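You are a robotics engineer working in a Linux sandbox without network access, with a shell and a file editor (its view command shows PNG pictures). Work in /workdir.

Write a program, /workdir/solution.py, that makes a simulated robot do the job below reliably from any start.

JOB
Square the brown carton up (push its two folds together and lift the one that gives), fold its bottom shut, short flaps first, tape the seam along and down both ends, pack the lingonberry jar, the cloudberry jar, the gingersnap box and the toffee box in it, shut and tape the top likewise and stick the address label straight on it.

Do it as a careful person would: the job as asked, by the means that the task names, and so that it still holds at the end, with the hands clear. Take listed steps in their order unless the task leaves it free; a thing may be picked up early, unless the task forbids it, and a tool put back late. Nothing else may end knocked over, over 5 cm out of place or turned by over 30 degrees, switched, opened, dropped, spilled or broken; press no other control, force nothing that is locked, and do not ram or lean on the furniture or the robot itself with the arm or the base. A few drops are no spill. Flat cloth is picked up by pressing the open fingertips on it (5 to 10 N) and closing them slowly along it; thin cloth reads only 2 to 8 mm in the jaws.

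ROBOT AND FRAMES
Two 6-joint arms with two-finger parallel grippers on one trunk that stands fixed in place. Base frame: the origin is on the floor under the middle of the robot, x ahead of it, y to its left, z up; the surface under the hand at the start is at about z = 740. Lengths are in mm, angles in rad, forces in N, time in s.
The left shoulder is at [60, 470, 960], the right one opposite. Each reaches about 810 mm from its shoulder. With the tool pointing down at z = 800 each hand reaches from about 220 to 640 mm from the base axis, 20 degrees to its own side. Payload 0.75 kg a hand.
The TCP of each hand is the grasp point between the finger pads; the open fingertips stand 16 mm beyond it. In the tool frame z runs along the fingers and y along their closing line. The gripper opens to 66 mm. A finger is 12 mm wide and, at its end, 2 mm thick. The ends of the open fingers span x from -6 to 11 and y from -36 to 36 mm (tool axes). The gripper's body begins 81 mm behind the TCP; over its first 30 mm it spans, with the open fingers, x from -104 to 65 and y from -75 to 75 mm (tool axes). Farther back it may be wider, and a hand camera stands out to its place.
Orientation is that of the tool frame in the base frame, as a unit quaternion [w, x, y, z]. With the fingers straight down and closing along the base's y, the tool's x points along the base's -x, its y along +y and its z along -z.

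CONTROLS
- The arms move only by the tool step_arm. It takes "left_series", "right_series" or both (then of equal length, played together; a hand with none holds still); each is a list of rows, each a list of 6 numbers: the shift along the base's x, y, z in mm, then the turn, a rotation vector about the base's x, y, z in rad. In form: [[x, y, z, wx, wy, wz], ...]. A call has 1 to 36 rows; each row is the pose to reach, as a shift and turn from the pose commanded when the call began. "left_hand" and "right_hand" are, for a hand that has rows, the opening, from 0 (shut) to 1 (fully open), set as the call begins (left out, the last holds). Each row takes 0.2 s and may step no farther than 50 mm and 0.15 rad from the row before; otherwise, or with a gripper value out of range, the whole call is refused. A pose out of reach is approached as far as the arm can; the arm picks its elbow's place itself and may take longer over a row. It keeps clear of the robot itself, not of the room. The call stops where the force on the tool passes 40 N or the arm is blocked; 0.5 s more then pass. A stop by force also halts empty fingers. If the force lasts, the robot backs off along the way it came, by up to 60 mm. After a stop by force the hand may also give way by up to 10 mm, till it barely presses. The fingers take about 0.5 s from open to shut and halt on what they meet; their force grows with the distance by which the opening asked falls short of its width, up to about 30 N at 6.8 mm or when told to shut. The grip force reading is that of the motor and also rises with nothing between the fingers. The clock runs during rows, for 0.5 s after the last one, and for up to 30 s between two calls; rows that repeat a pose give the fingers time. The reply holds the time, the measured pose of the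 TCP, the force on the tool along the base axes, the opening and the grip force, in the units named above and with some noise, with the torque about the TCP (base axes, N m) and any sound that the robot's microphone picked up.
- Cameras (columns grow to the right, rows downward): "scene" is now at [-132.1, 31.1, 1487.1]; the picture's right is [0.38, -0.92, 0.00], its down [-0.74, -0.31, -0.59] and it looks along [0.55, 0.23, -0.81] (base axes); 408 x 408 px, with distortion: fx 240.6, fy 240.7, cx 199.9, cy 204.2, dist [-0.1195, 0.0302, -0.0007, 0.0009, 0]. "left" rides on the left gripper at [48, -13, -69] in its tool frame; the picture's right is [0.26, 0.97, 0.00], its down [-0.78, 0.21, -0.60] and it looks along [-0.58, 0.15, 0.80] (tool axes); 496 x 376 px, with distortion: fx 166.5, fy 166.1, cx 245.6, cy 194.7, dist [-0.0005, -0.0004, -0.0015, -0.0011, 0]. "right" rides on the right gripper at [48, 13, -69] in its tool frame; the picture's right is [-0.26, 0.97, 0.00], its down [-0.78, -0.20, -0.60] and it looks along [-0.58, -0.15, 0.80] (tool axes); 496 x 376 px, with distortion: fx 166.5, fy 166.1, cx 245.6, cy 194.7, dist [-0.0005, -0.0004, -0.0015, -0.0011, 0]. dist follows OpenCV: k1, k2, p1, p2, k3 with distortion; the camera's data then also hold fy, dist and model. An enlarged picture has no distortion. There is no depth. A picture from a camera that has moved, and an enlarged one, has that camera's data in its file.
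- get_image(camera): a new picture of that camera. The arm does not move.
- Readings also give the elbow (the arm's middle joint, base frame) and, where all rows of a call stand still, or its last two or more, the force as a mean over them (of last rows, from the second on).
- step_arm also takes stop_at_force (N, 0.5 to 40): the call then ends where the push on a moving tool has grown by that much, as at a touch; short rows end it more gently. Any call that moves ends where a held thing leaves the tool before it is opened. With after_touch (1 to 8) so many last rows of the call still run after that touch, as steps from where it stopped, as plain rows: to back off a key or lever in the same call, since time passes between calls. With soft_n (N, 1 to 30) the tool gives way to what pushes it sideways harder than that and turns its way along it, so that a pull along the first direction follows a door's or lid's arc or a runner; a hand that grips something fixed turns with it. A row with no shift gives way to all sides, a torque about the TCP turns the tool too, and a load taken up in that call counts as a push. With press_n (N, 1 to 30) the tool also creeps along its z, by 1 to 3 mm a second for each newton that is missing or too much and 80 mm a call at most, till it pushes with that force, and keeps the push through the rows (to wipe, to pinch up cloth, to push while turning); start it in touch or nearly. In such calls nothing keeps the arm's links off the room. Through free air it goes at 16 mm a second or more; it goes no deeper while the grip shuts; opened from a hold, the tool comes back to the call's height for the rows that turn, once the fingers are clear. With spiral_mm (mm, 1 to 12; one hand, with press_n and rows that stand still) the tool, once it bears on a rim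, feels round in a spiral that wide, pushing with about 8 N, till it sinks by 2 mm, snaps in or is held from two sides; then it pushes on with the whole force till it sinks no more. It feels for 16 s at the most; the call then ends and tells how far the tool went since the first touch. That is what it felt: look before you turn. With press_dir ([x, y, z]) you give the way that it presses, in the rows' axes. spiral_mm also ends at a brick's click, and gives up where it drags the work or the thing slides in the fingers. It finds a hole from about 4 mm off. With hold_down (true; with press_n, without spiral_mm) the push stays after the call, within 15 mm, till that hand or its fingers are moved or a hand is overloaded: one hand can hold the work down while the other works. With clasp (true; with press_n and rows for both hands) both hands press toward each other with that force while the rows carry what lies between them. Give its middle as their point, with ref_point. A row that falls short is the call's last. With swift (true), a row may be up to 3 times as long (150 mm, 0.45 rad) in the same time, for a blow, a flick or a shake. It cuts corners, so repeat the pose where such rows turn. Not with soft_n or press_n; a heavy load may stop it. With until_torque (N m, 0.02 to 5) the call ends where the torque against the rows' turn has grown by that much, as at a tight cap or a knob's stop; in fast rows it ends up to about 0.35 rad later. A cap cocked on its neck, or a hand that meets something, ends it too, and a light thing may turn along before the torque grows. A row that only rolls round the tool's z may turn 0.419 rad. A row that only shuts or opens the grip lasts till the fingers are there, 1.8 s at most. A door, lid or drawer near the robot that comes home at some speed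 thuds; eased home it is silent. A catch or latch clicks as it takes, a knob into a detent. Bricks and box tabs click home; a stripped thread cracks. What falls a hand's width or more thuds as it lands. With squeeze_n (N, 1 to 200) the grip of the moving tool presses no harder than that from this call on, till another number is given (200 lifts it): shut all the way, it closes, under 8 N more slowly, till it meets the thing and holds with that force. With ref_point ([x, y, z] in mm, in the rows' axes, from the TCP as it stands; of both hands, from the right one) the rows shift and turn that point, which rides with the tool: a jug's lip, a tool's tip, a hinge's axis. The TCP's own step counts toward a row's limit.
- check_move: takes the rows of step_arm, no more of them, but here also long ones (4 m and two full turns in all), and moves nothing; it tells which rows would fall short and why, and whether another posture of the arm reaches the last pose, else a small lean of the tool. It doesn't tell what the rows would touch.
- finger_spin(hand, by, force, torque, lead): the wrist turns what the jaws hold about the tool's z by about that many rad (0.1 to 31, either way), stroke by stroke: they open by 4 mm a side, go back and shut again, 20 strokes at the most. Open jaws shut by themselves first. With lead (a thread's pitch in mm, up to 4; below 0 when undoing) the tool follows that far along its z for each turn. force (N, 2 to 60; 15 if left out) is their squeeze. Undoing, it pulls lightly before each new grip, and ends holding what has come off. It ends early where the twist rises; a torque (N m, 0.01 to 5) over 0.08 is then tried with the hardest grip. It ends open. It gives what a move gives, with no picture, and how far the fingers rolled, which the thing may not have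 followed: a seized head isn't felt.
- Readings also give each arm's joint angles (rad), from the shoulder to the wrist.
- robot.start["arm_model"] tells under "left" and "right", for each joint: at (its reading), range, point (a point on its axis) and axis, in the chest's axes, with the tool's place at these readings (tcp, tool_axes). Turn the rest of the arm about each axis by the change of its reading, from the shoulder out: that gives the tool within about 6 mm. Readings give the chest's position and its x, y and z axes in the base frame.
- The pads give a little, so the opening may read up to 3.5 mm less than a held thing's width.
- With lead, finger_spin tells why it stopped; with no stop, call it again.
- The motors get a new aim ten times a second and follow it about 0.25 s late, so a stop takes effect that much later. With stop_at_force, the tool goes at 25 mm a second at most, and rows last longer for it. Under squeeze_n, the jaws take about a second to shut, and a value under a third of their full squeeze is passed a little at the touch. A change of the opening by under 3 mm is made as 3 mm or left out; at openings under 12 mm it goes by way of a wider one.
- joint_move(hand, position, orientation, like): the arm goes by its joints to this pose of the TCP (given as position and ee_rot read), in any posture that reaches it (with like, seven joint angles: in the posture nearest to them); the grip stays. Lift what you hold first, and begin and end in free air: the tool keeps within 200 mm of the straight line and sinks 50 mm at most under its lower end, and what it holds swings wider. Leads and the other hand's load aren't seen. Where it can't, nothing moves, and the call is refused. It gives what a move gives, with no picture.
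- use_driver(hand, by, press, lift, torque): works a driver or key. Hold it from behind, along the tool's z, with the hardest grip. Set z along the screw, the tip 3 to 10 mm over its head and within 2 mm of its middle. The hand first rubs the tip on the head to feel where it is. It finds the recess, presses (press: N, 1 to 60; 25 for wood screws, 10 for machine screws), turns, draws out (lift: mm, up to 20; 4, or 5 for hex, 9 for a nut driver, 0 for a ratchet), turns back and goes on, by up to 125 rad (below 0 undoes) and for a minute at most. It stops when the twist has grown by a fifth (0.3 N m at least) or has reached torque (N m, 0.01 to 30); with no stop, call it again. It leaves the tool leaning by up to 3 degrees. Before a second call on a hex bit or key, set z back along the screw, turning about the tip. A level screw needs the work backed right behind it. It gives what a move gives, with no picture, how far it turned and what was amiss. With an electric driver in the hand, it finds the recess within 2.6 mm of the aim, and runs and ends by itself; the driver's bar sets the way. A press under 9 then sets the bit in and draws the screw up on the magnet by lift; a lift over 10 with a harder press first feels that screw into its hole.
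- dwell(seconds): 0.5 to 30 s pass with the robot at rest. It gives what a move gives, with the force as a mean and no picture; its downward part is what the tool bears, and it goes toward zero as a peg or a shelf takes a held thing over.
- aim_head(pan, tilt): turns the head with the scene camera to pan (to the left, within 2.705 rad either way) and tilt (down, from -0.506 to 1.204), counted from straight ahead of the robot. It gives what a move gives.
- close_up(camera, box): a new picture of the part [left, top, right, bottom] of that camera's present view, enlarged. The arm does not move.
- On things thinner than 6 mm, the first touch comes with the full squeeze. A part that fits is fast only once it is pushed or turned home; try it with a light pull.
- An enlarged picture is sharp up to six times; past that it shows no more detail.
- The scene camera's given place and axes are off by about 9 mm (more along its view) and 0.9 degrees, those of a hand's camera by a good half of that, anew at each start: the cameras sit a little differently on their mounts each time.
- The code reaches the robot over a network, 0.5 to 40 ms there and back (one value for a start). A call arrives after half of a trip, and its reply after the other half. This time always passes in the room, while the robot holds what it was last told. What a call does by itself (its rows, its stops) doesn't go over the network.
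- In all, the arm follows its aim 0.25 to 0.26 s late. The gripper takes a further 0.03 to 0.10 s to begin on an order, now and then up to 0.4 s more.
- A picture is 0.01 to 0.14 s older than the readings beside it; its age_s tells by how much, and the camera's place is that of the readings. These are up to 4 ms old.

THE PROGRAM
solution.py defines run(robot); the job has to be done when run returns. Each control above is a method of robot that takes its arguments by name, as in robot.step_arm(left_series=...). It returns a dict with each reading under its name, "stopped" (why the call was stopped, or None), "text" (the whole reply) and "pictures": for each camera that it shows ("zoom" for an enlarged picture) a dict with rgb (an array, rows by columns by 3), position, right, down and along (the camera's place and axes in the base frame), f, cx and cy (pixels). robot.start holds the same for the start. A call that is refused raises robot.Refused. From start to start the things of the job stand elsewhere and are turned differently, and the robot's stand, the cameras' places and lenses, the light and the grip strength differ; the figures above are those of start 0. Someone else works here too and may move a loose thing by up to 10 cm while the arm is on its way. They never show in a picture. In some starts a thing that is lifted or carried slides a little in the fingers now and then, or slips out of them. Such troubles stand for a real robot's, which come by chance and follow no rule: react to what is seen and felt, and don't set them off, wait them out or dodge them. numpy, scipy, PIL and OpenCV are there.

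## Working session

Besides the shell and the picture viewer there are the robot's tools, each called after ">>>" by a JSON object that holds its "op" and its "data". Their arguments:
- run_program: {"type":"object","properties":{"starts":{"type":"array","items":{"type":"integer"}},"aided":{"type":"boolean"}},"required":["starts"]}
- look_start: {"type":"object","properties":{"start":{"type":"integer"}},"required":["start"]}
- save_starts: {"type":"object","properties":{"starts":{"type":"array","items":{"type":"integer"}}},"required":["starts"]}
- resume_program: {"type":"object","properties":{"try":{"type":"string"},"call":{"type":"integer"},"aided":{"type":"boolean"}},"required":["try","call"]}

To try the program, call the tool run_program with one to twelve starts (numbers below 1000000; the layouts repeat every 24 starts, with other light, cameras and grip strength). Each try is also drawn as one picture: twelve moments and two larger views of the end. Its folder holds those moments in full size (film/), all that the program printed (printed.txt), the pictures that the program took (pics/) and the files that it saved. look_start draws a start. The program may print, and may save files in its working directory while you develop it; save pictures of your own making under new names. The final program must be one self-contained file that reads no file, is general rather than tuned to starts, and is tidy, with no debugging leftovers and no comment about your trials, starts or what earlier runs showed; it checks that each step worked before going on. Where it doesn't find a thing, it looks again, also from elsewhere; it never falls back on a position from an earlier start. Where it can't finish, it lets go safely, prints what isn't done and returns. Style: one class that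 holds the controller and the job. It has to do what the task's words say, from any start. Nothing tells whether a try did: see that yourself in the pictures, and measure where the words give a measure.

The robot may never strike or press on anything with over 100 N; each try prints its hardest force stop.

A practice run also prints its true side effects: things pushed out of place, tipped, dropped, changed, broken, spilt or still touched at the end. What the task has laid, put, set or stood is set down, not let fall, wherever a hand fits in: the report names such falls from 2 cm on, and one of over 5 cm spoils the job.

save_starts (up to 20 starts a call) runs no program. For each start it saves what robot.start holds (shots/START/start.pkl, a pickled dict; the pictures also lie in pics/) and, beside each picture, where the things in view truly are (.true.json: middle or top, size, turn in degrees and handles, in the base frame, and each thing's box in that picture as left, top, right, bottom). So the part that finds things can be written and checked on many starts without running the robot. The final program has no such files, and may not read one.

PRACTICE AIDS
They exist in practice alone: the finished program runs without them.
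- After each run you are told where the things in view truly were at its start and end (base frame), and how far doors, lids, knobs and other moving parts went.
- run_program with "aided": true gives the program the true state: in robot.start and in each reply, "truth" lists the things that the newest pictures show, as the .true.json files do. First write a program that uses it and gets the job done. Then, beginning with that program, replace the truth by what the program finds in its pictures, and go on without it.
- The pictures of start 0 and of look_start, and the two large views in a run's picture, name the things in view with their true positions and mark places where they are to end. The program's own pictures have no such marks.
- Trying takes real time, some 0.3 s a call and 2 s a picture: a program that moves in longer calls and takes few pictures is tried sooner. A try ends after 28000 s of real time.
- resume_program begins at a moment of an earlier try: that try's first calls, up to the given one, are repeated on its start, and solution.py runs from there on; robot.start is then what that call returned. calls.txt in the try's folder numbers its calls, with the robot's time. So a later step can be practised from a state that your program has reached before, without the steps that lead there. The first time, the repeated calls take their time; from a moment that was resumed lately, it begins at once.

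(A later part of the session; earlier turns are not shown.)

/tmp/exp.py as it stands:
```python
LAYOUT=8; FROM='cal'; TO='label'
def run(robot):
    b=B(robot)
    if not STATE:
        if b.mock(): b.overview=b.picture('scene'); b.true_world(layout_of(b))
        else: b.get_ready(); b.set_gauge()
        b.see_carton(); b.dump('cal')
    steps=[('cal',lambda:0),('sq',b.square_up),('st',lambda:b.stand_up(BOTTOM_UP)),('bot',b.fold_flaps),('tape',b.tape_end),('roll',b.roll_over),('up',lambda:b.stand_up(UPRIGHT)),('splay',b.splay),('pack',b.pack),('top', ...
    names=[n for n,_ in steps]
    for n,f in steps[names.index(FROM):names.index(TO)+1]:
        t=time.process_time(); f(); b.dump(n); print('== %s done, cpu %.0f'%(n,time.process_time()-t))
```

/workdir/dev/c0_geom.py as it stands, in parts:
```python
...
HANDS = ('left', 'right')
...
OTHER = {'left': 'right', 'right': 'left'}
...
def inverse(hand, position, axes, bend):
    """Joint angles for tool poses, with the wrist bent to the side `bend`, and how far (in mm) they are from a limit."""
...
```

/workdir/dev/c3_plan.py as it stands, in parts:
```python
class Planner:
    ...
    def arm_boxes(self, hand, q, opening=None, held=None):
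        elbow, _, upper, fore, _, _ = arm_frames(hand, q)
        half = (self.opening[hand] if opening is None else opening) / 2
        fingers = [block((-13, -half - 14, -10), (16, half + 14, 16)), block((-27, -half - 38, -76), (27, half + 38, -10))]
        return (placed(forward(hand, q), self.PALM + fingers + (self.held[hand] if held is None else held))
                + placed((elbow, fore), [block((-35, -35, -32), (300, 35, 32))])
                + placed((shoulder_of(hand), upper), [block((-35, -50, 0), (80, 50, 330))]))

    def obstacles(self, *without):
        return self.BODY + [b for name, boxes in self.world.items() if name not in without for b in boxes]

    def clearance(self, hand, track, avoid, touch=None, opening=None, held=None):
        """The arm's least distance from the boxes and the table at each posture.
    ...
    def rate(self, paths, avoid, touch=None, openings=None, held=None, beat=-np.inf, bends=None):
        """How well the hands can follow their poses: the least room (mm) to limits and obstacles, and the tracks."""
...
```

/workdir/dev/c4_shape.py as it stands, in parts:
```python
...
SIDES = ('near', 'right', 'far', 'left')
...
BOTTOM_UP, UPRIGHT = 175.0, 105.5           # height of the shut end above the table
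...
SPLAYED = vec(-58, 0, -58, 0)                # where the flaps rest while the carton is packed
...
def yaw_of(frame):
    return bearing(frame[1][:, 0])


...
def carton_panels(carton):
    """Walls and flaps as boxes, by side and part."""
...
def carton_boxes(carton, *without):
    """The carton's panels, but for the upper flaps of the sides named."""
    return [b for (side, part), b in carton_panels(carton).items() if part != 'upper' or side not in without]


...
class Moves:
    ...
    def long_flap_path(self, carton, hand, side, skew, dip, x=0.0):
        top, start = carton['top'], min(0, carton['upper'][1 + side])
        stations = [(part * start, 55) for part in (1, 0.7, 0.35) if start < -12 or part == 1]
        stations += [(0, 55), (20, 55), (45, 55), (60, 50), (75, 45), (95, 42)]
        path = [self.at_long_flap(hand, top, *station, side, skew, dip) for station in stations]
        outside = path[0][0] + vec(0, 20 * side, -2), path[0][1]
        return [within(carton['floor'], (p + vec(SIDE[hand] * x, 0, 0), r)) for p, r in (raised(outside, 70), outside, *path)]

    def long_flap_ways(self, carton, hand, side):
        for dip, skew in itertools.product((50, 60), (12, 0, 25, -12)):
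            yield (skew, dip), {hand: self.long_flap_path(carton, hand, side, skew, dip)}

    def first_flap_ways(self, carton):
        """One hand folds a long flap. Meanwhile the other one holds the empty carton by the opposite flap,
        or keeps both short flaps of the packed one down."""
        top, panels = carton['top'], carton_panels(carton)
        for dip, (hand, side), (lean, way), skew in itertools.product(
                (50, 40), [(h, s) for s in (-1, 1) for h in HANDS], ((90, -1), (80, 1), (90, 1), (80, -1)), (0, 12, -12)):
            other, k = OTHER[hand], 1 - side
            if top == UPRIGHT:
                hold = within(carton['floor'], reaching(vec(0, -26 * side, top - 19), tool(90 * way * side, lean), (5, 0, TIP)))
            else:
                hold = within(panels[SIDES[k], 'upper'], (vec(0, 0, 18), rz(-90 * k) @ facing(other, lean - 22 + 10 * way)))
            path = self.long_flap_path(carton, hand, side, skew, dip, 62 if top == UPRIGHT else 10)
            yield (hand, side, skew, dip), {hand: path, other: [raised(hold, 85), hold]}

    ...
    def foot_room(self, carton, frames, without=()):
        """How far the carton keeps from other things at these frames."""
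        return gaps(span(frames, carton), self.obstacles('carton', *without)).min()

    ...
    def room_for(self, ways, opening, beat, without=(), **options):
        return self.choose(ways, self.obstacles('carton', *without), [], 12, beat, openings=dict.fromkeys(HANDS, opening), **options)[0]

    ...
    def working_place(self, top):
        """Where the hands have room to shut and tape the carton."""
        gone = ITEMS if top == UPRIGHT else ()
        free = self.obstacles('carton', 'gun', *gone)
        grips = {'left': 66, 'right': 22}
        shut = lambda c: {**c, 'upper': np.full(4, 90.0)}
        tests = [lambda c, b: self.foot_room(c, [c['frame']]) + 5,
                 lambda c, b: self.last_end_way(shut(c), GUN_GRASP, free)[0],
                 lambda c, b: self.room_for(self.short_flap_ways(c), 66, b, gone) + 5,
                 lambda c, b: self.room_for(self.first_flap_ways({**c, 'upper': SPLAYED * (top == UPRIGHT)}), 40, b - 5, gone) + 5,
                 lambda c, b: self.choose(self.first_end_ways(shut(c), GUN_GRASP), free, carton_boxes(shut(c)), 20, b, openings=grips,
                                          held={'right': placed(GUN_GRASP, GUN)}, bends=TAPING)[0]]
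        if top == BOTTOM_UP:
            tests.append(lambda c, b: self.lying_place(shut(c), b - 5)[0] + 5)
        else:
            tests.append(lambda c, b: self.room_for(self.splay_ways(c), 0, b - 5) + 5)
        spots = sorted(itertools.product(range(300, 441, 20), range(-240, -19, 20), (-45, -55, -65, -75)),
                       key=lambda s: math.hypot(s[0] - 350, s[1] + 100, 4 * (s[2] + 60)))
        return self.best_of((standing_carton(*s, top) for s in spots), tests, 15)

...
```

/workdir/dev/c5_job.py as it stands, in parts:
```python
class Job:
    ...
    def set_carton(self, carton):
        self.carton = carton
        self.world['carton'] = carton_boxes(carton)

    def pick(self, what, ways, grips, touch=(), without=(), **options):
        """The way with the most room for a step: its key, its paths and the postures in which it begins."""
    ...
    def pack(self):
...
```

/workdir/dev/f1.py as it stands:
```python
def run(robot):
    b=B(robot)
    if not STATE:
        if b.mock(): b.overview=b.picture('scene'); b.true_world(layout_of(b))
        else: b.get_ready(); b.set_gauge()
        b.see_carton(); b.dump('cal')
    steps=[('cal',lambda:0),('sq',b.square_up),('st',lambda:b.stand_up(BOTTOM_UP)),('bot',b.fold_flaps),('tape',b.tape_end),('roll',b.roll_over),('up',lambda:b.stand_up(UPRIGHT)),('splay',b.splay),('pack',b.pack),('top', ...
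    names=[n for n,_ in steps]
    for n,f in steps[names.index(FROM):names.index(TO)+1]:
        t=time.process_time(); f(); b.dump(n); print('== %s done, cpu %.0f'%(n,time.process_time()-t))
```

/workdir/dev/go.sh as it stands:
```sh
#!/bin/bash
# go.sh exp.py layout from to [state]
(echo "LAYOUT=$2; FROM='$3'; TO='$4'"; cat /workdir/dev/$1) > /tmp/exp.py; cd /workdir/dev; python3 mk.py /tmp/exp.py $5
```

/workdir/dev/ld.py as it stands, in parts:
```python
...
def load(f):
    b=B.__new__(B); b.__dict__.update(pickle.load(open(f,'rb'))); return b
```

```bash
cd /workdir/dev; cat c0_geom.py; cat c3_plan.py
```

```text
import itertools
import math
import re

import cv2
import numpy as np
from scipy.optimize import least_squares
from scipy.spatial.transform import Rotation

HANDS = ('left', 'right')
SIDE = {'left': -1, 'right': 1}
OTHER = {'left': 'right', 'right': 'left'}
TABLE = 740.0
ITEMS = ('gingersnap box', 'toffee box', 'lingonberry jar', 'cloudberry jar')
UP = np.array([0.0, 0.0, 1.0])
DOWN = np.diag([-1.0, 1.0, -1.0])
FLANGE = np.array([[0.0, 0.0, 1.0], [0.0, 1.0, 0.0], [-1.0, 0.0, 0.0]])
JOINT_RANGE = np.array([[-3.054, 3.054], [-1.815, 1.221], [0.035, 3.106],
                        [-3.054, 3.054], [-1.832, 2.199], [-3.054, 3.054]])
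TIP = 16.0                                  # fingertips beyond the TCP
TOE, HEEL = (-0.5, 0, TIP), (10.0, 0, TIP)  # the corners of their ends; the heel is on the camera's side


class Failed(Exception):
    """A step of the job can't be done."""


def vec(*values):
    return np.array(values, float)


def unit(v):
    return np.asarray(v, float) / np.linalg.norm(v)


def turn(rotvec):
    return cv2.Rodrigues(np.asarray(rotvec, float))[0]


def turn_of(matrix):
    return Rotation.from_matrix(matrix).as_rotvec()


def about(axis, degrees):
    """Rotation matrices about a coordinate axis, for one angle or many."""
    angle = np.radians(degrees)
    i, j = (axis + 1) % 3, (axis + 2) % 3
    m = np.zeros(np.shape(angle) + (3, 3))
    m[..., axis, axis] = 1
    m[..., i, i] = m[..., j, j] = np.cos(angle)
    m[..., j, i] = np.sin(angle)
    m[..., i, j] = -m[..., j, i]
    return m


def rx(degrees):
    return about(0, degrees)


def ry(degrees):
    return about(1, degrees)


def rz(degrees):
    return about(2, degrees)


def cos(degrees):
    return math.cos(math.radians(degrees))


def sin(degrees):
    return math.sin(math.radians(degrees))


def bearing(v):
    return math.degrees(math.atan2(v[1], v[0]))


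def wrap(degrees, period=360.0):
    return (degrees + period / 2) % period - period / 2


def tool(heading, dip=90.0, roll=0.0):
    """Tool axes for fingers that point along a heading, `dip` degrees below level.
    At roll 0 the jaws close sideways and the hand's camera is underneath."""
    return rz(heading) @ ry(dip - 90) @ DOWN @ rz(roll)


def reaching(point, axes, spot):
    """The tool pose that puts its `spot` (tool axes) at a point."""
    return point - axes @ np.asarray(spot, float), axes


def raised(pose, by):
    return pose[0] + by * UP, pose[1]


def backed(pose, by):
    return pose[0] - by * pose[1][:, 2], pose[1]


def within(frame, pose):
    """A pose that is given in a frame (origin, axes), in the base frame."""
    return frame[0] + frame[1] @ pose[0], frame[1] @ pose[1]


def relative(frame, pose):
    return frame[1].T @ (pose[0] - frame[0]), frame[1].T @ pose[1]


def carrier(thing, grasp):
    """The tool pose that brings a held thing, which lies at `grasp` in the tool's frame, to a pose."""
    axes = thing[1] @ grasp[1].T
    return thing[0] - axes @ grasp[0], axes


def between(a, b, part):
    return a[0] + part * (b[0] - a[0]), turn(part * turn_of(b[1] @ a[1].T)) @ a[1]


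def shoulder_of(hand):
    return vec(60, -470 * SIDE[hand], 960)


def arm_frames(hand, q):
    """Elbow, wrist, the axes of upper arm, forearm and rolled forearm, and the tool's axes."""
    a, side = np.degrees(q), SIDE[hand]
    upper = rz(side * a[..., 0]) @ ry(a[..., 1])
    fore = upper @ ry(a[..., 2] - 90)
    rolled = fore @ rx(side * a[..., 3])
    elbow = shoulder_of(hand) + upper @ vec(60, 0, 300)
    return elbow, elbow + 300 * fore[..., 0], upper, fore, rolled, rolled @ ry(a[..., 4]) @ rx(side * a[..., 5]) @ FLANGE


def forward(hand, q):
    _, wrist, _, _, _, axes = arm_frames(hand, q)
    return wrist + 200 * axes[..., 2], axes


def inverse(hand, position, axes, bend):
    """Joint angles for tool poses, with the wrist bent to the side `bend`, and how far (in mm) they are from a limit."""
    w = position - 200 * axes[..., 2] - shoulder_of(hand)
    upper, crank, length = math.hypot(60, 300), math.atan2(60, 300), np.linalg.norm(w, axis=-1)
    span = np.clip(length, 50, upper + 299.9)
    yaw = np.arctan2(w[..., 1], w[..., 0])
    q2 = (np.arctan2(np.hypot(w[..., 0], w[..., 1]), w[..., 2]) - crank
          - np.arccos((upper**2 + span**2 - 9e4) / (2 * upper * span)))
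    q3 = math.pi + crank - np.arccos((upper**2 + 9e4 - span**2) / (600 * upper))
    m = np.swapaxes(rz(np.degrees(yaw)) @ ry(np.degrees(q2 + q3) - 90), -1, -2) @ axes @ FLANGE.T
    q = np.stack([SIDE[hand] * yaw, q2, q3, SIDE[hand] * np.arctan2(bend * m[..., 1, 0], -bend * m[..., 2, 0]),
                  bend * np.arccos(np.clip(m[..., 0, 0], -1, 1)),
                  SIDE[hand] * np.arctan2(bend * m[..., 0, 1], bend * m[..., 0, 2])], axis=-1)
    free = np.minimum(q - JOINT_RANGE[:, 0], JOINT_RANGE[:, 1] - q).min(axis=-1)
    return q, np.minimum(upper + 286 - length, 150 * np.minimum(free - 0.06, np.abs(q[..., 4]) - 0.1))


def subdivide(paths, stride, swing):
    """Poses along straight lines through each hand's poses, the hands in step: positions and axes."""
    length = max(len(p) for p in paths.values())
    lines = {}
    for hand, path in paths.items():
        path = list(path) + [path[-1]] * (length + (length == 1) - len(path))
        p, r = np.array([x[0] for x in path]), np.array([x[1] for x in path])
        lines[hand] = p, r, np.diff(p, axis=0), turn_of(r[1:] @ np.swapaxes(r[:-1], 1, 2))
    counts = np.max([np.maximum(np.linalg.norm(d, axis=1) / stride, np.linalg.norm(w, axis=1) / swing)
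                     for _, _, d, w in lines.values()], axis=0)
    counts = np.maximum(1, np.ceil(counts - 1e-6)).astype(int)
    leg = np.r_[0, np.repeat(np.arange(len(counts)), counts)]
    part = np.concatenate([[0]] + [np.arange(1, n + 1) / n for n in counts])[:, None]
    return {h: (p[leg] + d[leg] * part, Rotation.from_rotvec(w[leg] * part).as_matrix() @ r[leg])
            for h, (p, r, d, w) in lines.items()}


def joint_axes(hand, q):
    """A point on each joint's axis, and the axes' directions."""
    elbow, wrist, upper, fore, rolled, axes = arm_frames(hand, q)
    side, shoulder = SIDE[hand], shoulder_of(hand)
    return (np.array([shoulder, shoulder, elbow, wrist, wrist, wrist]),
            np.array([side * UP, upper[:, 1], upper[:, 1], side * fore[:, 0], rolled[:, 1], side * axes[:, 2]]))


def joint_torques(pivots, directions, point, force):
    """The torque (N m) of a force at a point about each joint."""
    return (np.cross(point - pivots, force) * directions).sum(axis=1) / 1000


def arm_weight(hand, q):
    pivots, directions = joint_axes(hand, q)
    shoulder, elbow, wrist = pivots[1:4]
    masses = ((0.8, shoulder + 0.7 * (elbow - shoulder), 1), (0.75, elbow + 0.6 * (wrist - elbow), 2),
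              (0.72, wrist + forward(hand, q)[1] @ vec(-8, 0, 90), 5))
    return sum(joint_torques(pivots, directions, at, -9.81 * mass * UP) * (np.arange(6) <= link) for mass, at, link in masses)


def block(low, high):
    """A box as its middle, axes and half sizes."""
    low, high = vec(*low), vec(*high)
    return (low + high) / 2, np.eye(3), np.abs(high - low) / 2


def placed(frame, boxes):
    return [(*within(frame, b), b[2]) for b in boxes]


def skin(boxes, step):
    """Points on the faces of boxes."""
    points = []
    for middle, axes, half in boxes:
        grid = np.stack(np.meshgrid(*[np.linspace(-1, 1, 2 + int(2 * h / step)) for h in half]), -1).reshape(-1, 3)
        points.append(middle + (grid[np.abs(grid).max(axis=1) > 0.999] * half) @ axes.T)
    return np.concatenate(points)


def gaps(points, boxes, far=60.0):
    """For each set of points its least distance from the boxes, below zero inside them."""
    least = np.full(len(points), far)
    low, high = points.min(axis=1), points.max(axis=1)
    for middle, axes, half in boxes:
        extent = np.abs(axes) @ half + far
        near = ((low < middle + extent) & (high > middle - extent)).all(axis=1)
        if near.any():
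            d = np.abs((points[near] - middle) @ axes) - half
            outside = np.maximum(d, 0)
            distance = np.sqrt(np.einsum('ijk,ijk->ij', outside, outside))
            distance += np.minimum(np.maximum(np.maximum(d[..., 0], d[..., 1]), d[..., 2]), 0)
            least[near] = np.minimum(least[near], distance.min(axis=1))
    return least


def project(view, points):
    p = np.atleast_2d(points) - view['position']
    depth = np.maximum(p @ view['along'], 1e-3)
    x, y = p @ view['right'] / depth, p @ view['down'] / depth
    if 'dist' in view:
        k1, k2, p1, p2, k3 = view['dist']
        r2 = np.minimum(x * x + y * y, 4.0)
        gain = 1 + r2 * (k1 + r2 * (k2 + r2 * k3))
        x, y = (x * gain + 2 * p1 * x * y + p2 * (r2 + 2 * x * x),
                y * gain + p1 * (r2 + 2 * y * y) + 2 * p2 * x * y)
    return np.column_stack([view['f'] * x + view['cx'], view.get('fy', view['f']) * y + view['cy']])


def rays(view, pixels):
    pixels = np.atleast_2d(np.asarray(pixels, float))
    n = (pixels - (view['cx'], view['cy'])) / (view['f'], view.get('fy', view['f']))
    if 'dist' in view:
        n = cv2.undistortPoints(n[:, None, :], np.eye(3), np.asarray(view['dist'], float))[:, 0, :]
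    d = n[:, :1] * view['right'] + n[:, 1:] * view['down'] + view['along']
    return d / np.linalg.norm(d, axis=1, keepdims=True)


def on_level(view, pixels, z):
    d = rays(view, pixels)
    return view['position'] + d * ((z - view['position'][2]) / d[:, 2])[:, None]


def displaced(view, position, rotation):
    """The same picture, taken from `position` by the camera turned by `rotation`."""
    return {**view, 'position': position, **{k: rotation @ view[k] for k in ('right', 'down', 'along')}}


def resample(view, points):
    """The picture's colours at a grid of points."""
    pixels = np.clip(project(view, points.reshape(-1, 3)), -50, 5000).astype(np.float32)
    return cv2.remap(view['rgb'], pixels.reshape(*points.shape[:2], 2), None, cv2.INTER_LINEAR)


class Planner:
    BODY = [block((-300, -640, 0), (178, 640, 838))] + [block((-90, y - 110, 800), (135, y + 110, 1000)) for y in (-470, 470)]
    PALM = [block((-38, -76, -101), (19, 76, -76)), block((-115, -22, -141), (-38, 22, -95)),
            block((19, -30, -92), (65, 30, -72)), block((-32, -38, -137), (24, 38, -101)),
            block((-28, -30, -225), (28, 30, -137))]
    PALM_SKIN = skin(PALM, 26)
    FOREARM = skin([block((-30, -32, -28), (290, 32, 28))], 45)

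    # -------------------------------------------------------------- planning

    @staticmethod
    def finger_points(opening):
        """Points on the fingers, and which of them belong to the tips."""
        points = []
        for z in (16, 4, -8, -21, -34, -48, -62, -76):
            low, high = np.interp(z, (-57, 16), (-27, -2)), np.interp(z, (-57, 16), (27, 11))
            for y in (opening / 2, min(76, opening / 2 + 3 + 0.466 * (16 - z))):
                points += [(x, s * y, z) for x in (low, high) for s in (1, -1)]
        points = np.array(points)
        return points, points[:, 2] > -25

    def arm_boxes(self, hand, q, opening=None, held=None):
        elbow, _, upper, fore, _, _ = arm_frames(hand, q)
        half = (self.opening[hand] if opening is None else opening) / 2
        fingers = [block((-13, -half - 14, -10), (16, half + 14, 16)), block((-27, -half - 38, -76), (27, half + 38, -10))]
        return (placed(forward(hand, q), self.PALM + fingers + (self.held[hand] if held is None else held))
                + placed((elbow, fore), [block((-35, -35, -32), (300, 35, 32))])
                + placed((shoulder_of(hand), upper), [block((-35, -50, 0), (80, 50, 330))]))

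    def obstacles(self, *without):
        return self.BODY + [b for name, boxes in self.world.items() if name not in without for b in boxes]

    def clearance(self, hand, track, avoid, touch=None, opening=None, held=None):
        """The arm's least distance from the boxes and the table at each posture.
        With `touch`, the fingertips and what they hold may meet those boxes and the table."""
        elbow, wrist, upper, fore, _, axes = arm_frames(hand, np.asarray(track))
        ahead = np.cross(upper[..., 1], UP)
        fingers, tips = self.finger_points(self.opening[hand] if opening is None else opening)
        held = self.held[hand] if held is None else held
        ends = np.concatenate([fingers[tips]] + ([skin(held, 24)] if held else []))
        turned = np.swapaxes(axes, 1, 2)
        origin = (wrist + 200 * axes[..., 2])[:, None]
        body = origin + np.concatenate([fingers[~tips], self.PALM_SKIN]) @ turned
        ends = origin + ends @ turned
        forearm = elbow[:, None] + self.FOREARM @ np.swapaxes(fore, 1, 2)
        strict = avoid + list(touch or ())
        least = np.min([gaps(body, strict), gaps(forearm, strict), body[..., 2].min(axis=1) - TABLE,
                        gaps(ends, avoid), np.einsum('ij,ij->i', wrist - shoulder_of(hand), ahead) - 70], axis=0)
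        if hand == 'right' and self.grasp is not None:      # the gun would swivel in a steep hand
            least = np.minimum(least, 300 * (0.66 - np.abs(axes[:, 2, 2])))
        return least if touch is not None else np.minimum(least, ends[..., 2].min(axis=1) - TABLE)

    def rate(self, paths, avoid, touch=None, openings=None, held=None, beat=-np.inf, bends=None):
        """How well the hands can follow their poses: the least room (mm) to limits and obstacles, and the tracks."""
        openings, held, score, tracks = openings or {}, held or {}, 40.0, {}
        options = {}
        for hand, poses in subdivide(paths, 30, 0.17).items():
            options[hand] = []
            for bend in (bends[hand],) if bends else (1, -1):
                track, room = inverse(hand, *poses, bend)
                room = room.min() - 60 * max(0.0, np.abs(np.diff(track, axis=0)).max() - 0.5) - 4 * (bend < 0)
                options[hand].append((room, bend, track))
            score = min(score, max(options[hand])[0])
        for hand, found in options.items():
            if score <= beat:
                return score, None
            tracks[hand] = max(found)[2]
            score = min(score, self.clearance(hand, tracks[hand], avoid, touch, openings.get(hand), held.get(hand)).min())
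        if len(tracks) == 2 and score > beat:
            for k in np.unique(np.linspace(0, len(tracks['left']) - 1, 6).astype(int)):
                right = self.arm_boxes('right', tracks['right'][k], openings.get('right'), held.get('right'))
                score = min(score, 12 + self.clearance('left', tracks['left'][k:k + 1], [], right, openings.get('left'), []).min())
        return score, tracks

    def choose(self, variants, avoid, touch=None, enough=20.0, beat=-np.inf, **options):
        """The best of (key, paths) pairs, or the first with enough room: its room, key, paths and tracks.
        Hands that don't depend on each other come with their own (key, path) pairs; a tuple holds groups of variants."""
        best = (beat, None, None, None)
        if isinstance(variants, tuple):
            for group in variants:
                if best[0] < enough:
                    best = max(best, self.choose(group, avoid, touch, enough, best[0], **options), key=lambda b: b[0])
            return best
        if isinstance(variants, dict):
            found = {}
            for hand, own in variants.items():
                found[hand] = self.choose(((key, {hand: path}) for key, path in own), avoid, touch, enough, beat, **options)
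                if found[hand][2] is None:
                    return best
            variants = [({h: f[1] for h, f in found.items()}, {h: f[2][h] for h, f in found.items()})]
        for key, paths in variants:
            score, tracks = self.rate(paths, avoid, touch, beat=best[0] + 0.5, **options)
            if score > best[0] + 0.5:
                best = (score, key, paths, tracks)
                if score >= enough:
                    break
        return best

    def free_way(self, hand, goal, avoid, opening):
        """Postures from the arm's present one to `goal` between which it is clear of everything."""
        for options in ((28, 1.5, 0), (16, 1.5, 0), (22, 4, 250), (12, 8, 400), (6, 14, 800)):
            way = self.search_way(hand, goal, avoid, opening, *options)
            if way is not None:
                return way
        raise Failed(f'the {hand} arm finds no free way')

    def search_way(self, hand, goal, avoid, opening, margin, give, tries):
        start = self.aim[hand]
        ends = self.clearance(hand, [start, goal], avoid, opening=opening)
        ends = np.minimum(np.maximum(ends - give, np.minimum(ends - 1.5, 1)), margin)
        tips = forward(hand, np.array([start, goal]))[0]

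        def clear(a, b):
            way = np.linspace(a, b, 2 + int(np.abs((b - a) * (1.3, 1.3, 1, 0.5, 0.6, 0.4)).sum() / 0.04))
            away = np.linalg.norm(forward(hand, way)[0][:, None] - tips, axis=2)
            need = np.minimum((ends + np.maximum(away - 15, 0) * margin / 200).min(axis=1), margin)
            for part in (slice(None, None, 5), slice(None)):
                if (self.clearance(hand, way[part], avoid, opening=opening) < need[part]).any():
                    return False
            return True

        def exits(q):
            """Postures just above or behind one."""
            pose, found = forward(hand, q), [q]
            for up, back in ((50, 0), (0, 60), (60, 60), (130, 0), (130, 90), (220, 40)):
                near, room = inverse(hand, *raised(backed(pose, back), up), np.sign(q[4]))
                if room > 0 and np.abs(near - q).max() < 1.2:
                    found.append(near)
            found += [q + vec(0, -lift, 0, 0, 0, 0) for lift in (0.2, 0.45, 0.8) if q[1] - lift > -1.2]
            return [e for e in found if e is q or clear(q, e)]

        def length(way):
            return np.abs(np.diff(way, axis=0) * (1.3, 1.3, 1, 0.5, 0.6, 0.5)).max(axis=1).sum() + 0.03 * len(way)

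        def nearest(tree, q):
            return tree[np.argmin(np.linalg.norm((np.array([branch[-1] for branch in tree]) - q) * (1.3, 1.3, 1, 0.5, 0.6, 0.4), axis=1))]

        if clear(start, goal):
            return [goal]
        first, last = exits(start), exits(goal)
        for way in sorted(([start, a, b, goal] for a in first for b in last), key=length):
            if clear(way[1], way[2]):
                return way[1:]
        random = np.random.default_rng(tries)
        trees = [[start, q] for q in first], [[goal, q] for q in last]
        for attempt in range(tries):
            own, other = trees[attempt % 2], trees[1 - attempt % 2]
            target = (start + goal) / 2 + vec(0, -0.35, -0.2, 0, 0, 0) + random.normal(size=6) * (0.5, 0.35, 0.45, 1, 0.9, 0.6)
            target = np.clip(target, JOINT_RANGE[:, 0] + 0.2, JOINT_RANGE[:, 1] - 0.2)
            branch = nearest(own, target)
            q = branch[-1] + (target - branch[-1]) * min(1, 0.6 / length([branch[-1], target]))
            if clear(branch[-1], q):
                own.append(branch + [q])
                if clear(q, nearest(other, q)[-1]):
                    way = (own[-1] + nearest(other, q)[::-1])[::1 - 2 * (attempt % 2)]
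                    kept = [0]
                    while kept[-1] < len(way) - 1:
                        kept.append(next(k for k in range(len(way) - 1, 0, -1) if k == kept[-1] + 1 or clear(way[kept[-1]], way[k])))
                    return [way[k] for k in kept[1:]]
        return None

    def sweep(self, hand, way, pace):
        """A track through postures, easing in and out."""
        way = np.array([self.aim[hand], *way])
        fine = np.concatenate([way[:1]] + [np.linspace(a, b, 25)[1:] for a, b in zip(way, way[1:])])
        p, r = forward(hand, fine)
        steps = np.max([np.linalg.norm(np.diff(p, axis=0), axis=1) / 42, np.abs(np.diff(fine, axis=0)).max(axis=1) / 0.14,
                        np.linalg.norm(turn_of(r[1:] @ np.swapaxes(r[:-1], 1, 2)), axis=1) / 0.125], axis=0)
        rows = np.r_[0, np.cumsum(steps + 1e-6)] / pace
        marks = np.r_[np.linspace(0, rows[-1], math.ceil(rows[-1]) + 1)[1:-1], rows[-1] - min(0.3, rows[-1] / 3), rows[-1]]
        return list(np.column_stack([np.interp(marks, rows, fine[:, j]) for j in range(6)]))

    def travel(self, goals, grips=None, pace=1.0, without=()):
        """Go to joint angles through free air, both arms at once where they keep clear of each other."""
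        grips, avoid = grips or {}, self.obstacles(*without)
        widths = {**self.opening, **grips}
        if len(goals) == 2:
            tracks = {h: self.sweep(h, self.free_way(h, q, avoid, widths[h]), pace) for h, q in goals.items()}
            pairs = [[t[min(k, len(t) - 1)] for t in (tracks['left'], tracks['right'])]
                     for k in range(max(len(t) for t in tracks.values()))]
            apart = [self.clearance('left', [a], self.arm_boxes('right', b), opening=66)[0] for a, b in pairs]
            bent = all(np.abs(np.array(t)[:, 4]).min() > 0.1 for t in tracks.values())
            if bent and min(apart) >= min(25, apart[0] - 2, apart[-1] - 2) and self.play(tracks, grips):
                return self.arrive(*goals)
        for hand in sorted(goals, key=lambda h: SIDE[h] * forward(h, goals[h])[0][1]):
            others = avoid + self.arm_boxes(OTHER[hand], self.aim[OTHER[hand]])
            for _ in range(3):
                track = self.sweep(hand, self.free_way(hand, goals[hand], others, widths[hand]), pace)
                if self.swing(hand, track, {hand: grips[hand]} if hand in grips else None):
                    break
                self.resync(hand)
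            else:
                raise Failed(f'the {hand} arm does not get through')
            self.arrive(hand)

    def swing(self, hand, track, grips):
        for straight, part in itertools.groupby(track[:-1], key=lambda q: abs(q[4]) < 0.22):
            part = list(part)
            after = track[[q is part[-1] for q in track].index(True) + 1]
            if straight and after[4] * self.aim[hand][4] < 0:
                if not self.leap(hand, after):
                    return False
            elif after is not track[-1]:
                if not self.play({hand: part}, grips):
                    return False
            else:
                return self.play({hand: part + [after]}, grips)
        return self.play({hand: track[-1:]}, grips)

    def arrive(self, *hands):
        for hand in hands:
            if not self.held[hand]:
                self.take_in(hand, 0.8 if np.linalg.norm(self.lag(hand)) > 3 else 0.25)

    def posture(self, hand, pose):
        (q, room), (flipped, other) = inverse(hand, *pose, 1), inverse(hand, *pose, -1)
        if max(room, other) < 0:
            raise Failed(f'the {hand} hand cannot reach {np.round(pose[0])}')
        return q if room > 0 else flipped

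    def park(self, *hands, pace=1.0):
        goals = {h: self.posture(h, (vec(300, -520 * SIDE[h], 1090), DOWN)) for h in hands}
        goals = {h: q for h, q in goals.items() if np.abs(q - self.aim[h]).max() > 0.05}
        self.travel(goals, pace=pace)
```

```bash
cd /workdir/dev; cat e.sh; ./e.sh <<'EOF'
sub('c4_shape.py',"yield (skew, dip), {hand: self.long_flap_path(carton, hand, side, skew, dip)}","yield (skew, dip), {hand: self.long_flap_path(carton, hand, side, skew, dip, 0 if carton['top'] == UPRIGHT else 32)}")
sub('c4_shape.py',"62 if top == UPRIGHT else 10)","62 if top == UPRIGHT else 30)")
EOF
./go.sh f1.py 8 cal label; time python3 mock.py 8 v | tail -60
```

```text
#!/bin/bash
cd /workdir/dev; (echo "from ed import *"; cat) | python3 -
berry jar 85 -3
pass 10 [260.  60. 773.] 0.0 [75, 60, 48]
take lingonberry jar left 75 29
   w 0.0
take lingonberry jar right 85 10
   w 0.0
pack cloudberry jar 85 1
pass 10 [260.  60. 773.] 0.0 [75, 60, 48]
take cloudberry jar left 75 36
   w 0.0
take cloudberry jar right 85 10
   w 0.0
saved pack at call 321
== pack done, cpu 7
fold the short flaps {'left': (0,), 'right': (0,)} -2
fold a long flap ('left', -1, 12, 50) 16
334 held 650s ([442.0, -133.0, 742.0], -89.0, 0) baBF=0 baW=178 frBF=0 frTF=0 leBF=0 leTF=0 leW=2
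    lag [ 0. -0.  0.] [ 0. -0.  0.]
fold the other long flap (-12, 50) -37
Traceback (most recent call last):
  File "/workdir/solution.py", line 2182, in run
    if type(robot).__name__=='Mock': return f(robot)
                                            ~^^^^^^^
  File "/workdir/solution.py", line 2211, in run
    t=time.process_time(); f(); b.dump(n); print('== %s done, cpu %.0f'%(n,time.process_time()-t))
                           ~^^
  File "/workdir/solution.py", line 1675, in fold_flaps
    self.fold_long_flaps()
    ~~~~~~~~~~~~~~~~~~~~^^
  File "/workdir/solution.py", line 1538, in fold_long_flaps
    _, path, starts = self.pick('fold the other long flap', self.long_flap_ways(self.carton, second, -side), 0)
                      ~~~~~~~~~^^^^^^^^^^^^^^^^^^^^^^^^^^^^^^^^^^^^^^^^^^^^^^^^^^^^^^^^^^^^^^^^^^^^^^^^^^^^^^^^
  File "/workdir/solution.py", line 1347, in pick
    raise Failed(f'there is no room to {what}')
<run_path>.Failed: there is no room to fold the other long flap

real	1m15.773s
user	1m13.203s
sys	0m0.129s
```

```bash
cd /workdir/dev; cat py; cat mk.py; ls /tmp/mock/*.pkl; ./py <<'EOF'
b=load('/tmp/mock/pack.pkl')
b.carton['upper'][[1,3]]=90
b.set_carton(b.carton)
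print(b.carton['floor'][0],yaw_of(b.carton['floor']),b.carton['upper'])
(first,side,*key),paths,starts=b.pick('a',b.first_flap_ways(b.carton),40,carton_boxes(b.carton,*SIDES))
q=inverse(first,*paths[first][-1],1)[0]
for key,p in b.long_flap_ways(b.carton,'right',-side):
    s,tr=b.rate(p,b.obstacles('carton'),[],{'right':0})
    print(key,round(s),np.round(b.clearance('right',tr['right'],b.arm_boxes(first,q,0),[],0)))
print(list(b.world))
EOF
```

```text
#!/bin/bash
# py: runs stdin with the dev folder on the path
cd /workdir/dev; (echo "from ld import *"; cat) | OMP_NUM_THREADS=1 python3 - "$@"
#!/usr/bin/env python3
"""mk.py exp.py [state.pkl]: builds ../solution.py for an experiment"""
import sys,glob,base64,zlib,re,py_compile
src=''.join(open(f).read() for f in sorted(glob.glob('/workdir/dev/c[0-9]*.py')))
classes=[c for c in re.findall(r'^class (\w+):',src,re.M)]
src+='\n'+open('/workdir/dev/dev.py').read()
src+='\nclass B(Truth,Dev,%s):\n    def __init__(self,robot):\n        self.truth={}; self.fresh=set(); self.init_motion(robot)\n        if STATE:\n            st=pickle.load(open(STATE,"rb")); st.pop("heard",0); self.__dict__.update(st)\n            if "aim" not in st: [(self.restart(h),self.resync(h)) for h in HANDS]\n        self.take_truth(robot.start)\n'%','.join(classes[::-1])
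src+='import base64,zlib\nSTATE=%r\n'%(__import__('os').path.abspath(sys.argv[2]) if len(sys.argv)>2 else None)
src+=open(sys.argv[1]).read()+'\nrun=quiet(run)\n'
open('/workdir/solution.py','w').write(src); py_compile.compile('/workdir/solution.py',doraise=True)
/tmp/mock/anchor.pkl
/tmp/mock/bot.pkl
/tmp/mock/bridged.pkl
/tmp/mock/cal.pkl
/tmp/mock/down.pkl
/tmp/mock/drag.pkl
/tmp/mock/edge.pkl
/tmp/mock/end.pkl
/tmp/mock/folded.pkl
/tmp/mock/folded108.pkl
/tmp/mock/folded175.pkl
/tmp/mock/grip.pkl
/tmp/mock/held.pkl
/tmp/mock/held105.pkl
/tmp/mock/held108.pkl
/tmp/mock/held175.pkl
/tmp/mock/hold.pkl
/tmp/mock/hover.pkl
/tmp/mock/label.pkl
/tmp/mock/lf.pkl
/tmp/mock/lying.pkl
/tmp/mock/mid.pkl
/tmp/mock/over.pkl
/tmp/mock/pack.pkl
/tmp/mock/past.pkl
/tmp/mock/pre.pkl
/tmp/mock/pulled.pkl
/tmp/mock/ready.pkl
/tmp/mock/rel.pkl
/tmp/mock/rel1.pkl
/tmp/mock/roll.pkl
/tmp/mock/sf.pkl
/tmp/mock/splay.pkl
/tmp/mock/sq.pkl
/tmp/mock/st.pkl
/tmp/mock/survey.pkl
/tmp/mock/t.pkl
/tmp/mock/t80.pkl
/tmp/mock/tape.pkl
/tmp/mock/tape2.pkl
/tmp/mock/taped105.pkl
/tmp/mock/taped108.pkl
/tmp/mock/taped175.pkl
/tmp/mock/top.pkl
/tmp/mock/touch.pkl
/tmp/mock/up.pkl
/tmp/mock/vert.pkl
[400. -80. 740.] -65.0 [-58.  90. -58.  90.]
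a ('left', -1, 12, 50) 16
(12, 50) -89 [60. 60. 60. 60. 60. 60. 60. 60. 60. 52. 45. 41. 39.]
(0, 50) -63 [60. 60. 60. 60. 60. 60. 60. 60. 60. 49. 42. 38. 34.]
(25, 50) -119 [60. 60. 60. 60. 60. 60. 60. 60. 60. 55. 46. 42. 41.]
(-12, 50) -37 [60. 60. 60. 60. 60. 60. 60. 57. 53. 49. 41. 36. 31.]
(12, 60) -91 [60. 60. 60. 60. 60. 60. 60. 60. 42. 26. 19. 13. 13.]
(0, 60) -72 [60. 60. 60. 60. 60. 60. 60. 55. 48. 27. 18. 12.  9.]
(25, 60) -115 [60. 58. 49. 48. 45. 45. 49. 50. 46. 28. 20. 14. 14.]
(-12, 60) -53 [60. 60. 60. 60. 60. 60. 49. 40. 37. 34. 25. 20. 15.]
['board', 'label', 'leaflet', 'carton', 'gun', 'gingersnap box', 'toffee box', 'lingonberry jar', 'cloudberry jar']
```

```bash
cd /workdir/dev; ./e.sh <<'EOF'
sub('c4_shape.py','''    def first_flap_ways(self, carton):
''','''    def second_flap_rooms(self, carton, without=()):
        """For each hand and side that the long flaps may be begun with, the room for the other hand on the other side."""
        return {(h, side): self.room_for(self.long_flap_ways(carton, OTHER[h], -side), 0, -30, without) for side in (-1, 1) for h in HANDS}

    def first_flap_ways(self, carton, without=()):
''')
sub('c4_shape.py','''        top, panels = carton['top'], carton_panels(carton)
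        for dip, (hand, side), (lean, way), skew in itertools.product(
                (50, 40), [(h, s) for s in (-1, 1) for h in HANDS], ((90, -1), (80, 1), (90, 1), (80, -1)), (0, 12, -12)):
''','''        top, panels, rooms = carton['top'], carton_panels(carton), self.second_flap_rooms(carton, without)
        beginnings = [key for key, room in rooms.items() if room >= min(max(rooms.values()), 6)]
        for dip, (hand, side), (lean, way), skew in itertools.product((50, 40), beginnings, ((90, -1), (80, 1), (90, 1), (80, -1)), (0, 12, -12)):
''')
sub('c4_shape.py','''        tests = [lambda c, b: self.foot_room(c, [c['frame']]) + 5,
                 lambda c, b: self.last_end_way''','''        opened = lambda c: {**c, 'upper': SPLAYED * (top == UPRIGHT)}
        tests = [lambda c, b: self.foot_room(c, [c['frame']]) + 5,
                 lambda c, b: self.last_end_way''')
sub('c4_shape.py','''                 lambda c, b: self.room_for(self.first_flap_ways({**c, 'upper': SPLAYED * (top == UPRIGHT)}), 40, b - 5, gone) + 5,
''','''                 lambda c, b: max(self.second_flap_rooms(opened(c), gone).values()) + 5,
                 lambda c, b: self.room_for(self.first_flap_ways(opened(c), gone), 40, b - 5, gone) + 5,
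''')
EOF
./go.sh f1.py 8 cal label; time python3 mock.py 8 v | grep -v '^ \|carton \[' | tail -60
```

```text
== tape done, cpu 3
turn the carton over {'left': (10, 12), 'right': (90, 33)} 10
saved roll at call 191
== roll done, cpu 5
working place 17 [400. -80. 740.] -65.0
carry the carton 8 9
carry the carton 1 19
saved up at call 209
== up done, cpu 4
bend the long flaps out {'left': (1, 12, 50), 'right': (-1, 25, 50)} 28
saved splay at call 216
== splay done, cpu 0
pack gingersnap box 78 5
pass -2 [260.  20. 760.] -115.0 [75, 60, 48]
take gingersnap box left 48 2
take gingersnap box right 78 -2
pack toffee box 78 5
pass 7 [240.   80.  757.5] -40.0 [75, 60, 48]
take toffee box left 75 4
take toffee box right 78 7
pack lingonberry jar 85 -3
pass 10 [260.  60. 773.] 0.0 [75, 60, 48]
take lingonberry jar left 75 29
take lingonberry jar right 85 10
pack cloudberry jar 85 1
pass 10 [260.  60. 773.] 0.0 [75, 60, 48]
take cloudberry jar left 75 36
take cloudberry jar right 85 10
saved pack at call 321
== pack done, cpu 6
fold the short flaps {'left': (0,), 'right': (0,)} -2
fold a long flap ('left', 1, 12, 50) 16
334 held 651s ([442.0, -133.0, 742.0], -89.0, 0) baBF=0 baW=178 frBF=0 frTF=0 leBF=0 leTF=0 leW=2
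fold the other long flap (12, 50) 30
saved top at call 342
== top done, cpu 1
344 gun [427, -540, 769] -9 0
take the tape gun (6, -1) 7
tape the right end (-55, (-12, 0, 0, 45)) 22
359  grasp: roller [179.5  32.5  -4. ] turn [0. 0. 0.] q [  6.  34. 131. -20. -77.  60.] w 0.0
362 stuck aim [111.5  -0.   66.7] read [111.5   0.   66.7] true [111.5   0.   66.7] phi -55 side -0 | cart [0. 0.] -65 0 [50. 50.]
364 wall aim [106.5   0.   98.7] read [106.5   0.   98.7] true [106.5   0.   98.7] phi -55 side -0 | cart [0. 0.] -65 0 [50. 50.]
371 top aim [ 20.    0.  105.5] read [ 20.   -0.  105.5] true [ 20.   -0.  105.5] phi 0 side -0 | cart [0. 0.] -65 0 [50. 50.]
380 end aim [-95.    0.  105.5] read [-95.   -0.  105.5] true [-95.   -0.  105.5] phi 10 side 0 | cart [0. 0.] -65 0 [90. 90.]
last end 16.838889459995812 58 (10, 35, 15, 65)
saved held105 at call 385
388 stuck aim [-111.5    0.    90.7] read [-111.5   -0.    90.7] true [-111.5   -0.    90.7] phi 58 side 0 | cart [0. 0.] -65 0 [90. 90.]
390 down aim [-106.5    0.    56.7] read [-106.5    0.    56.7] true [-106.5    0.    56.7] phi 58 side 0 | cart [0. 0.] -65 0 [90. 90.]
saved taped105 at call 395
396  grasp: roller [179.5  32.5  -4. ] turn [0. 0. 0.] q [  85.   45.   56.   84.  -60. -135.] w 0.0
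put the tape gun back (6, -1) 7
401  grasp: roller [179.5  32.5  -4. ] turn [0. 0. 0.] q [-38.  19. 111.  48.  88. 132.] w 0.0
409 gun [427, -540, 769] -9 0
saved tape2 at call 410
== tape2 done, cpu 3
take the label (-30, 20, -90) 21
saved over at call 424
wipe the label (0, 55) 34
saved label at call 462
== label done, cpu 1
real	1m17.313s
user	1m16.457s
sys	0m0.101s
```

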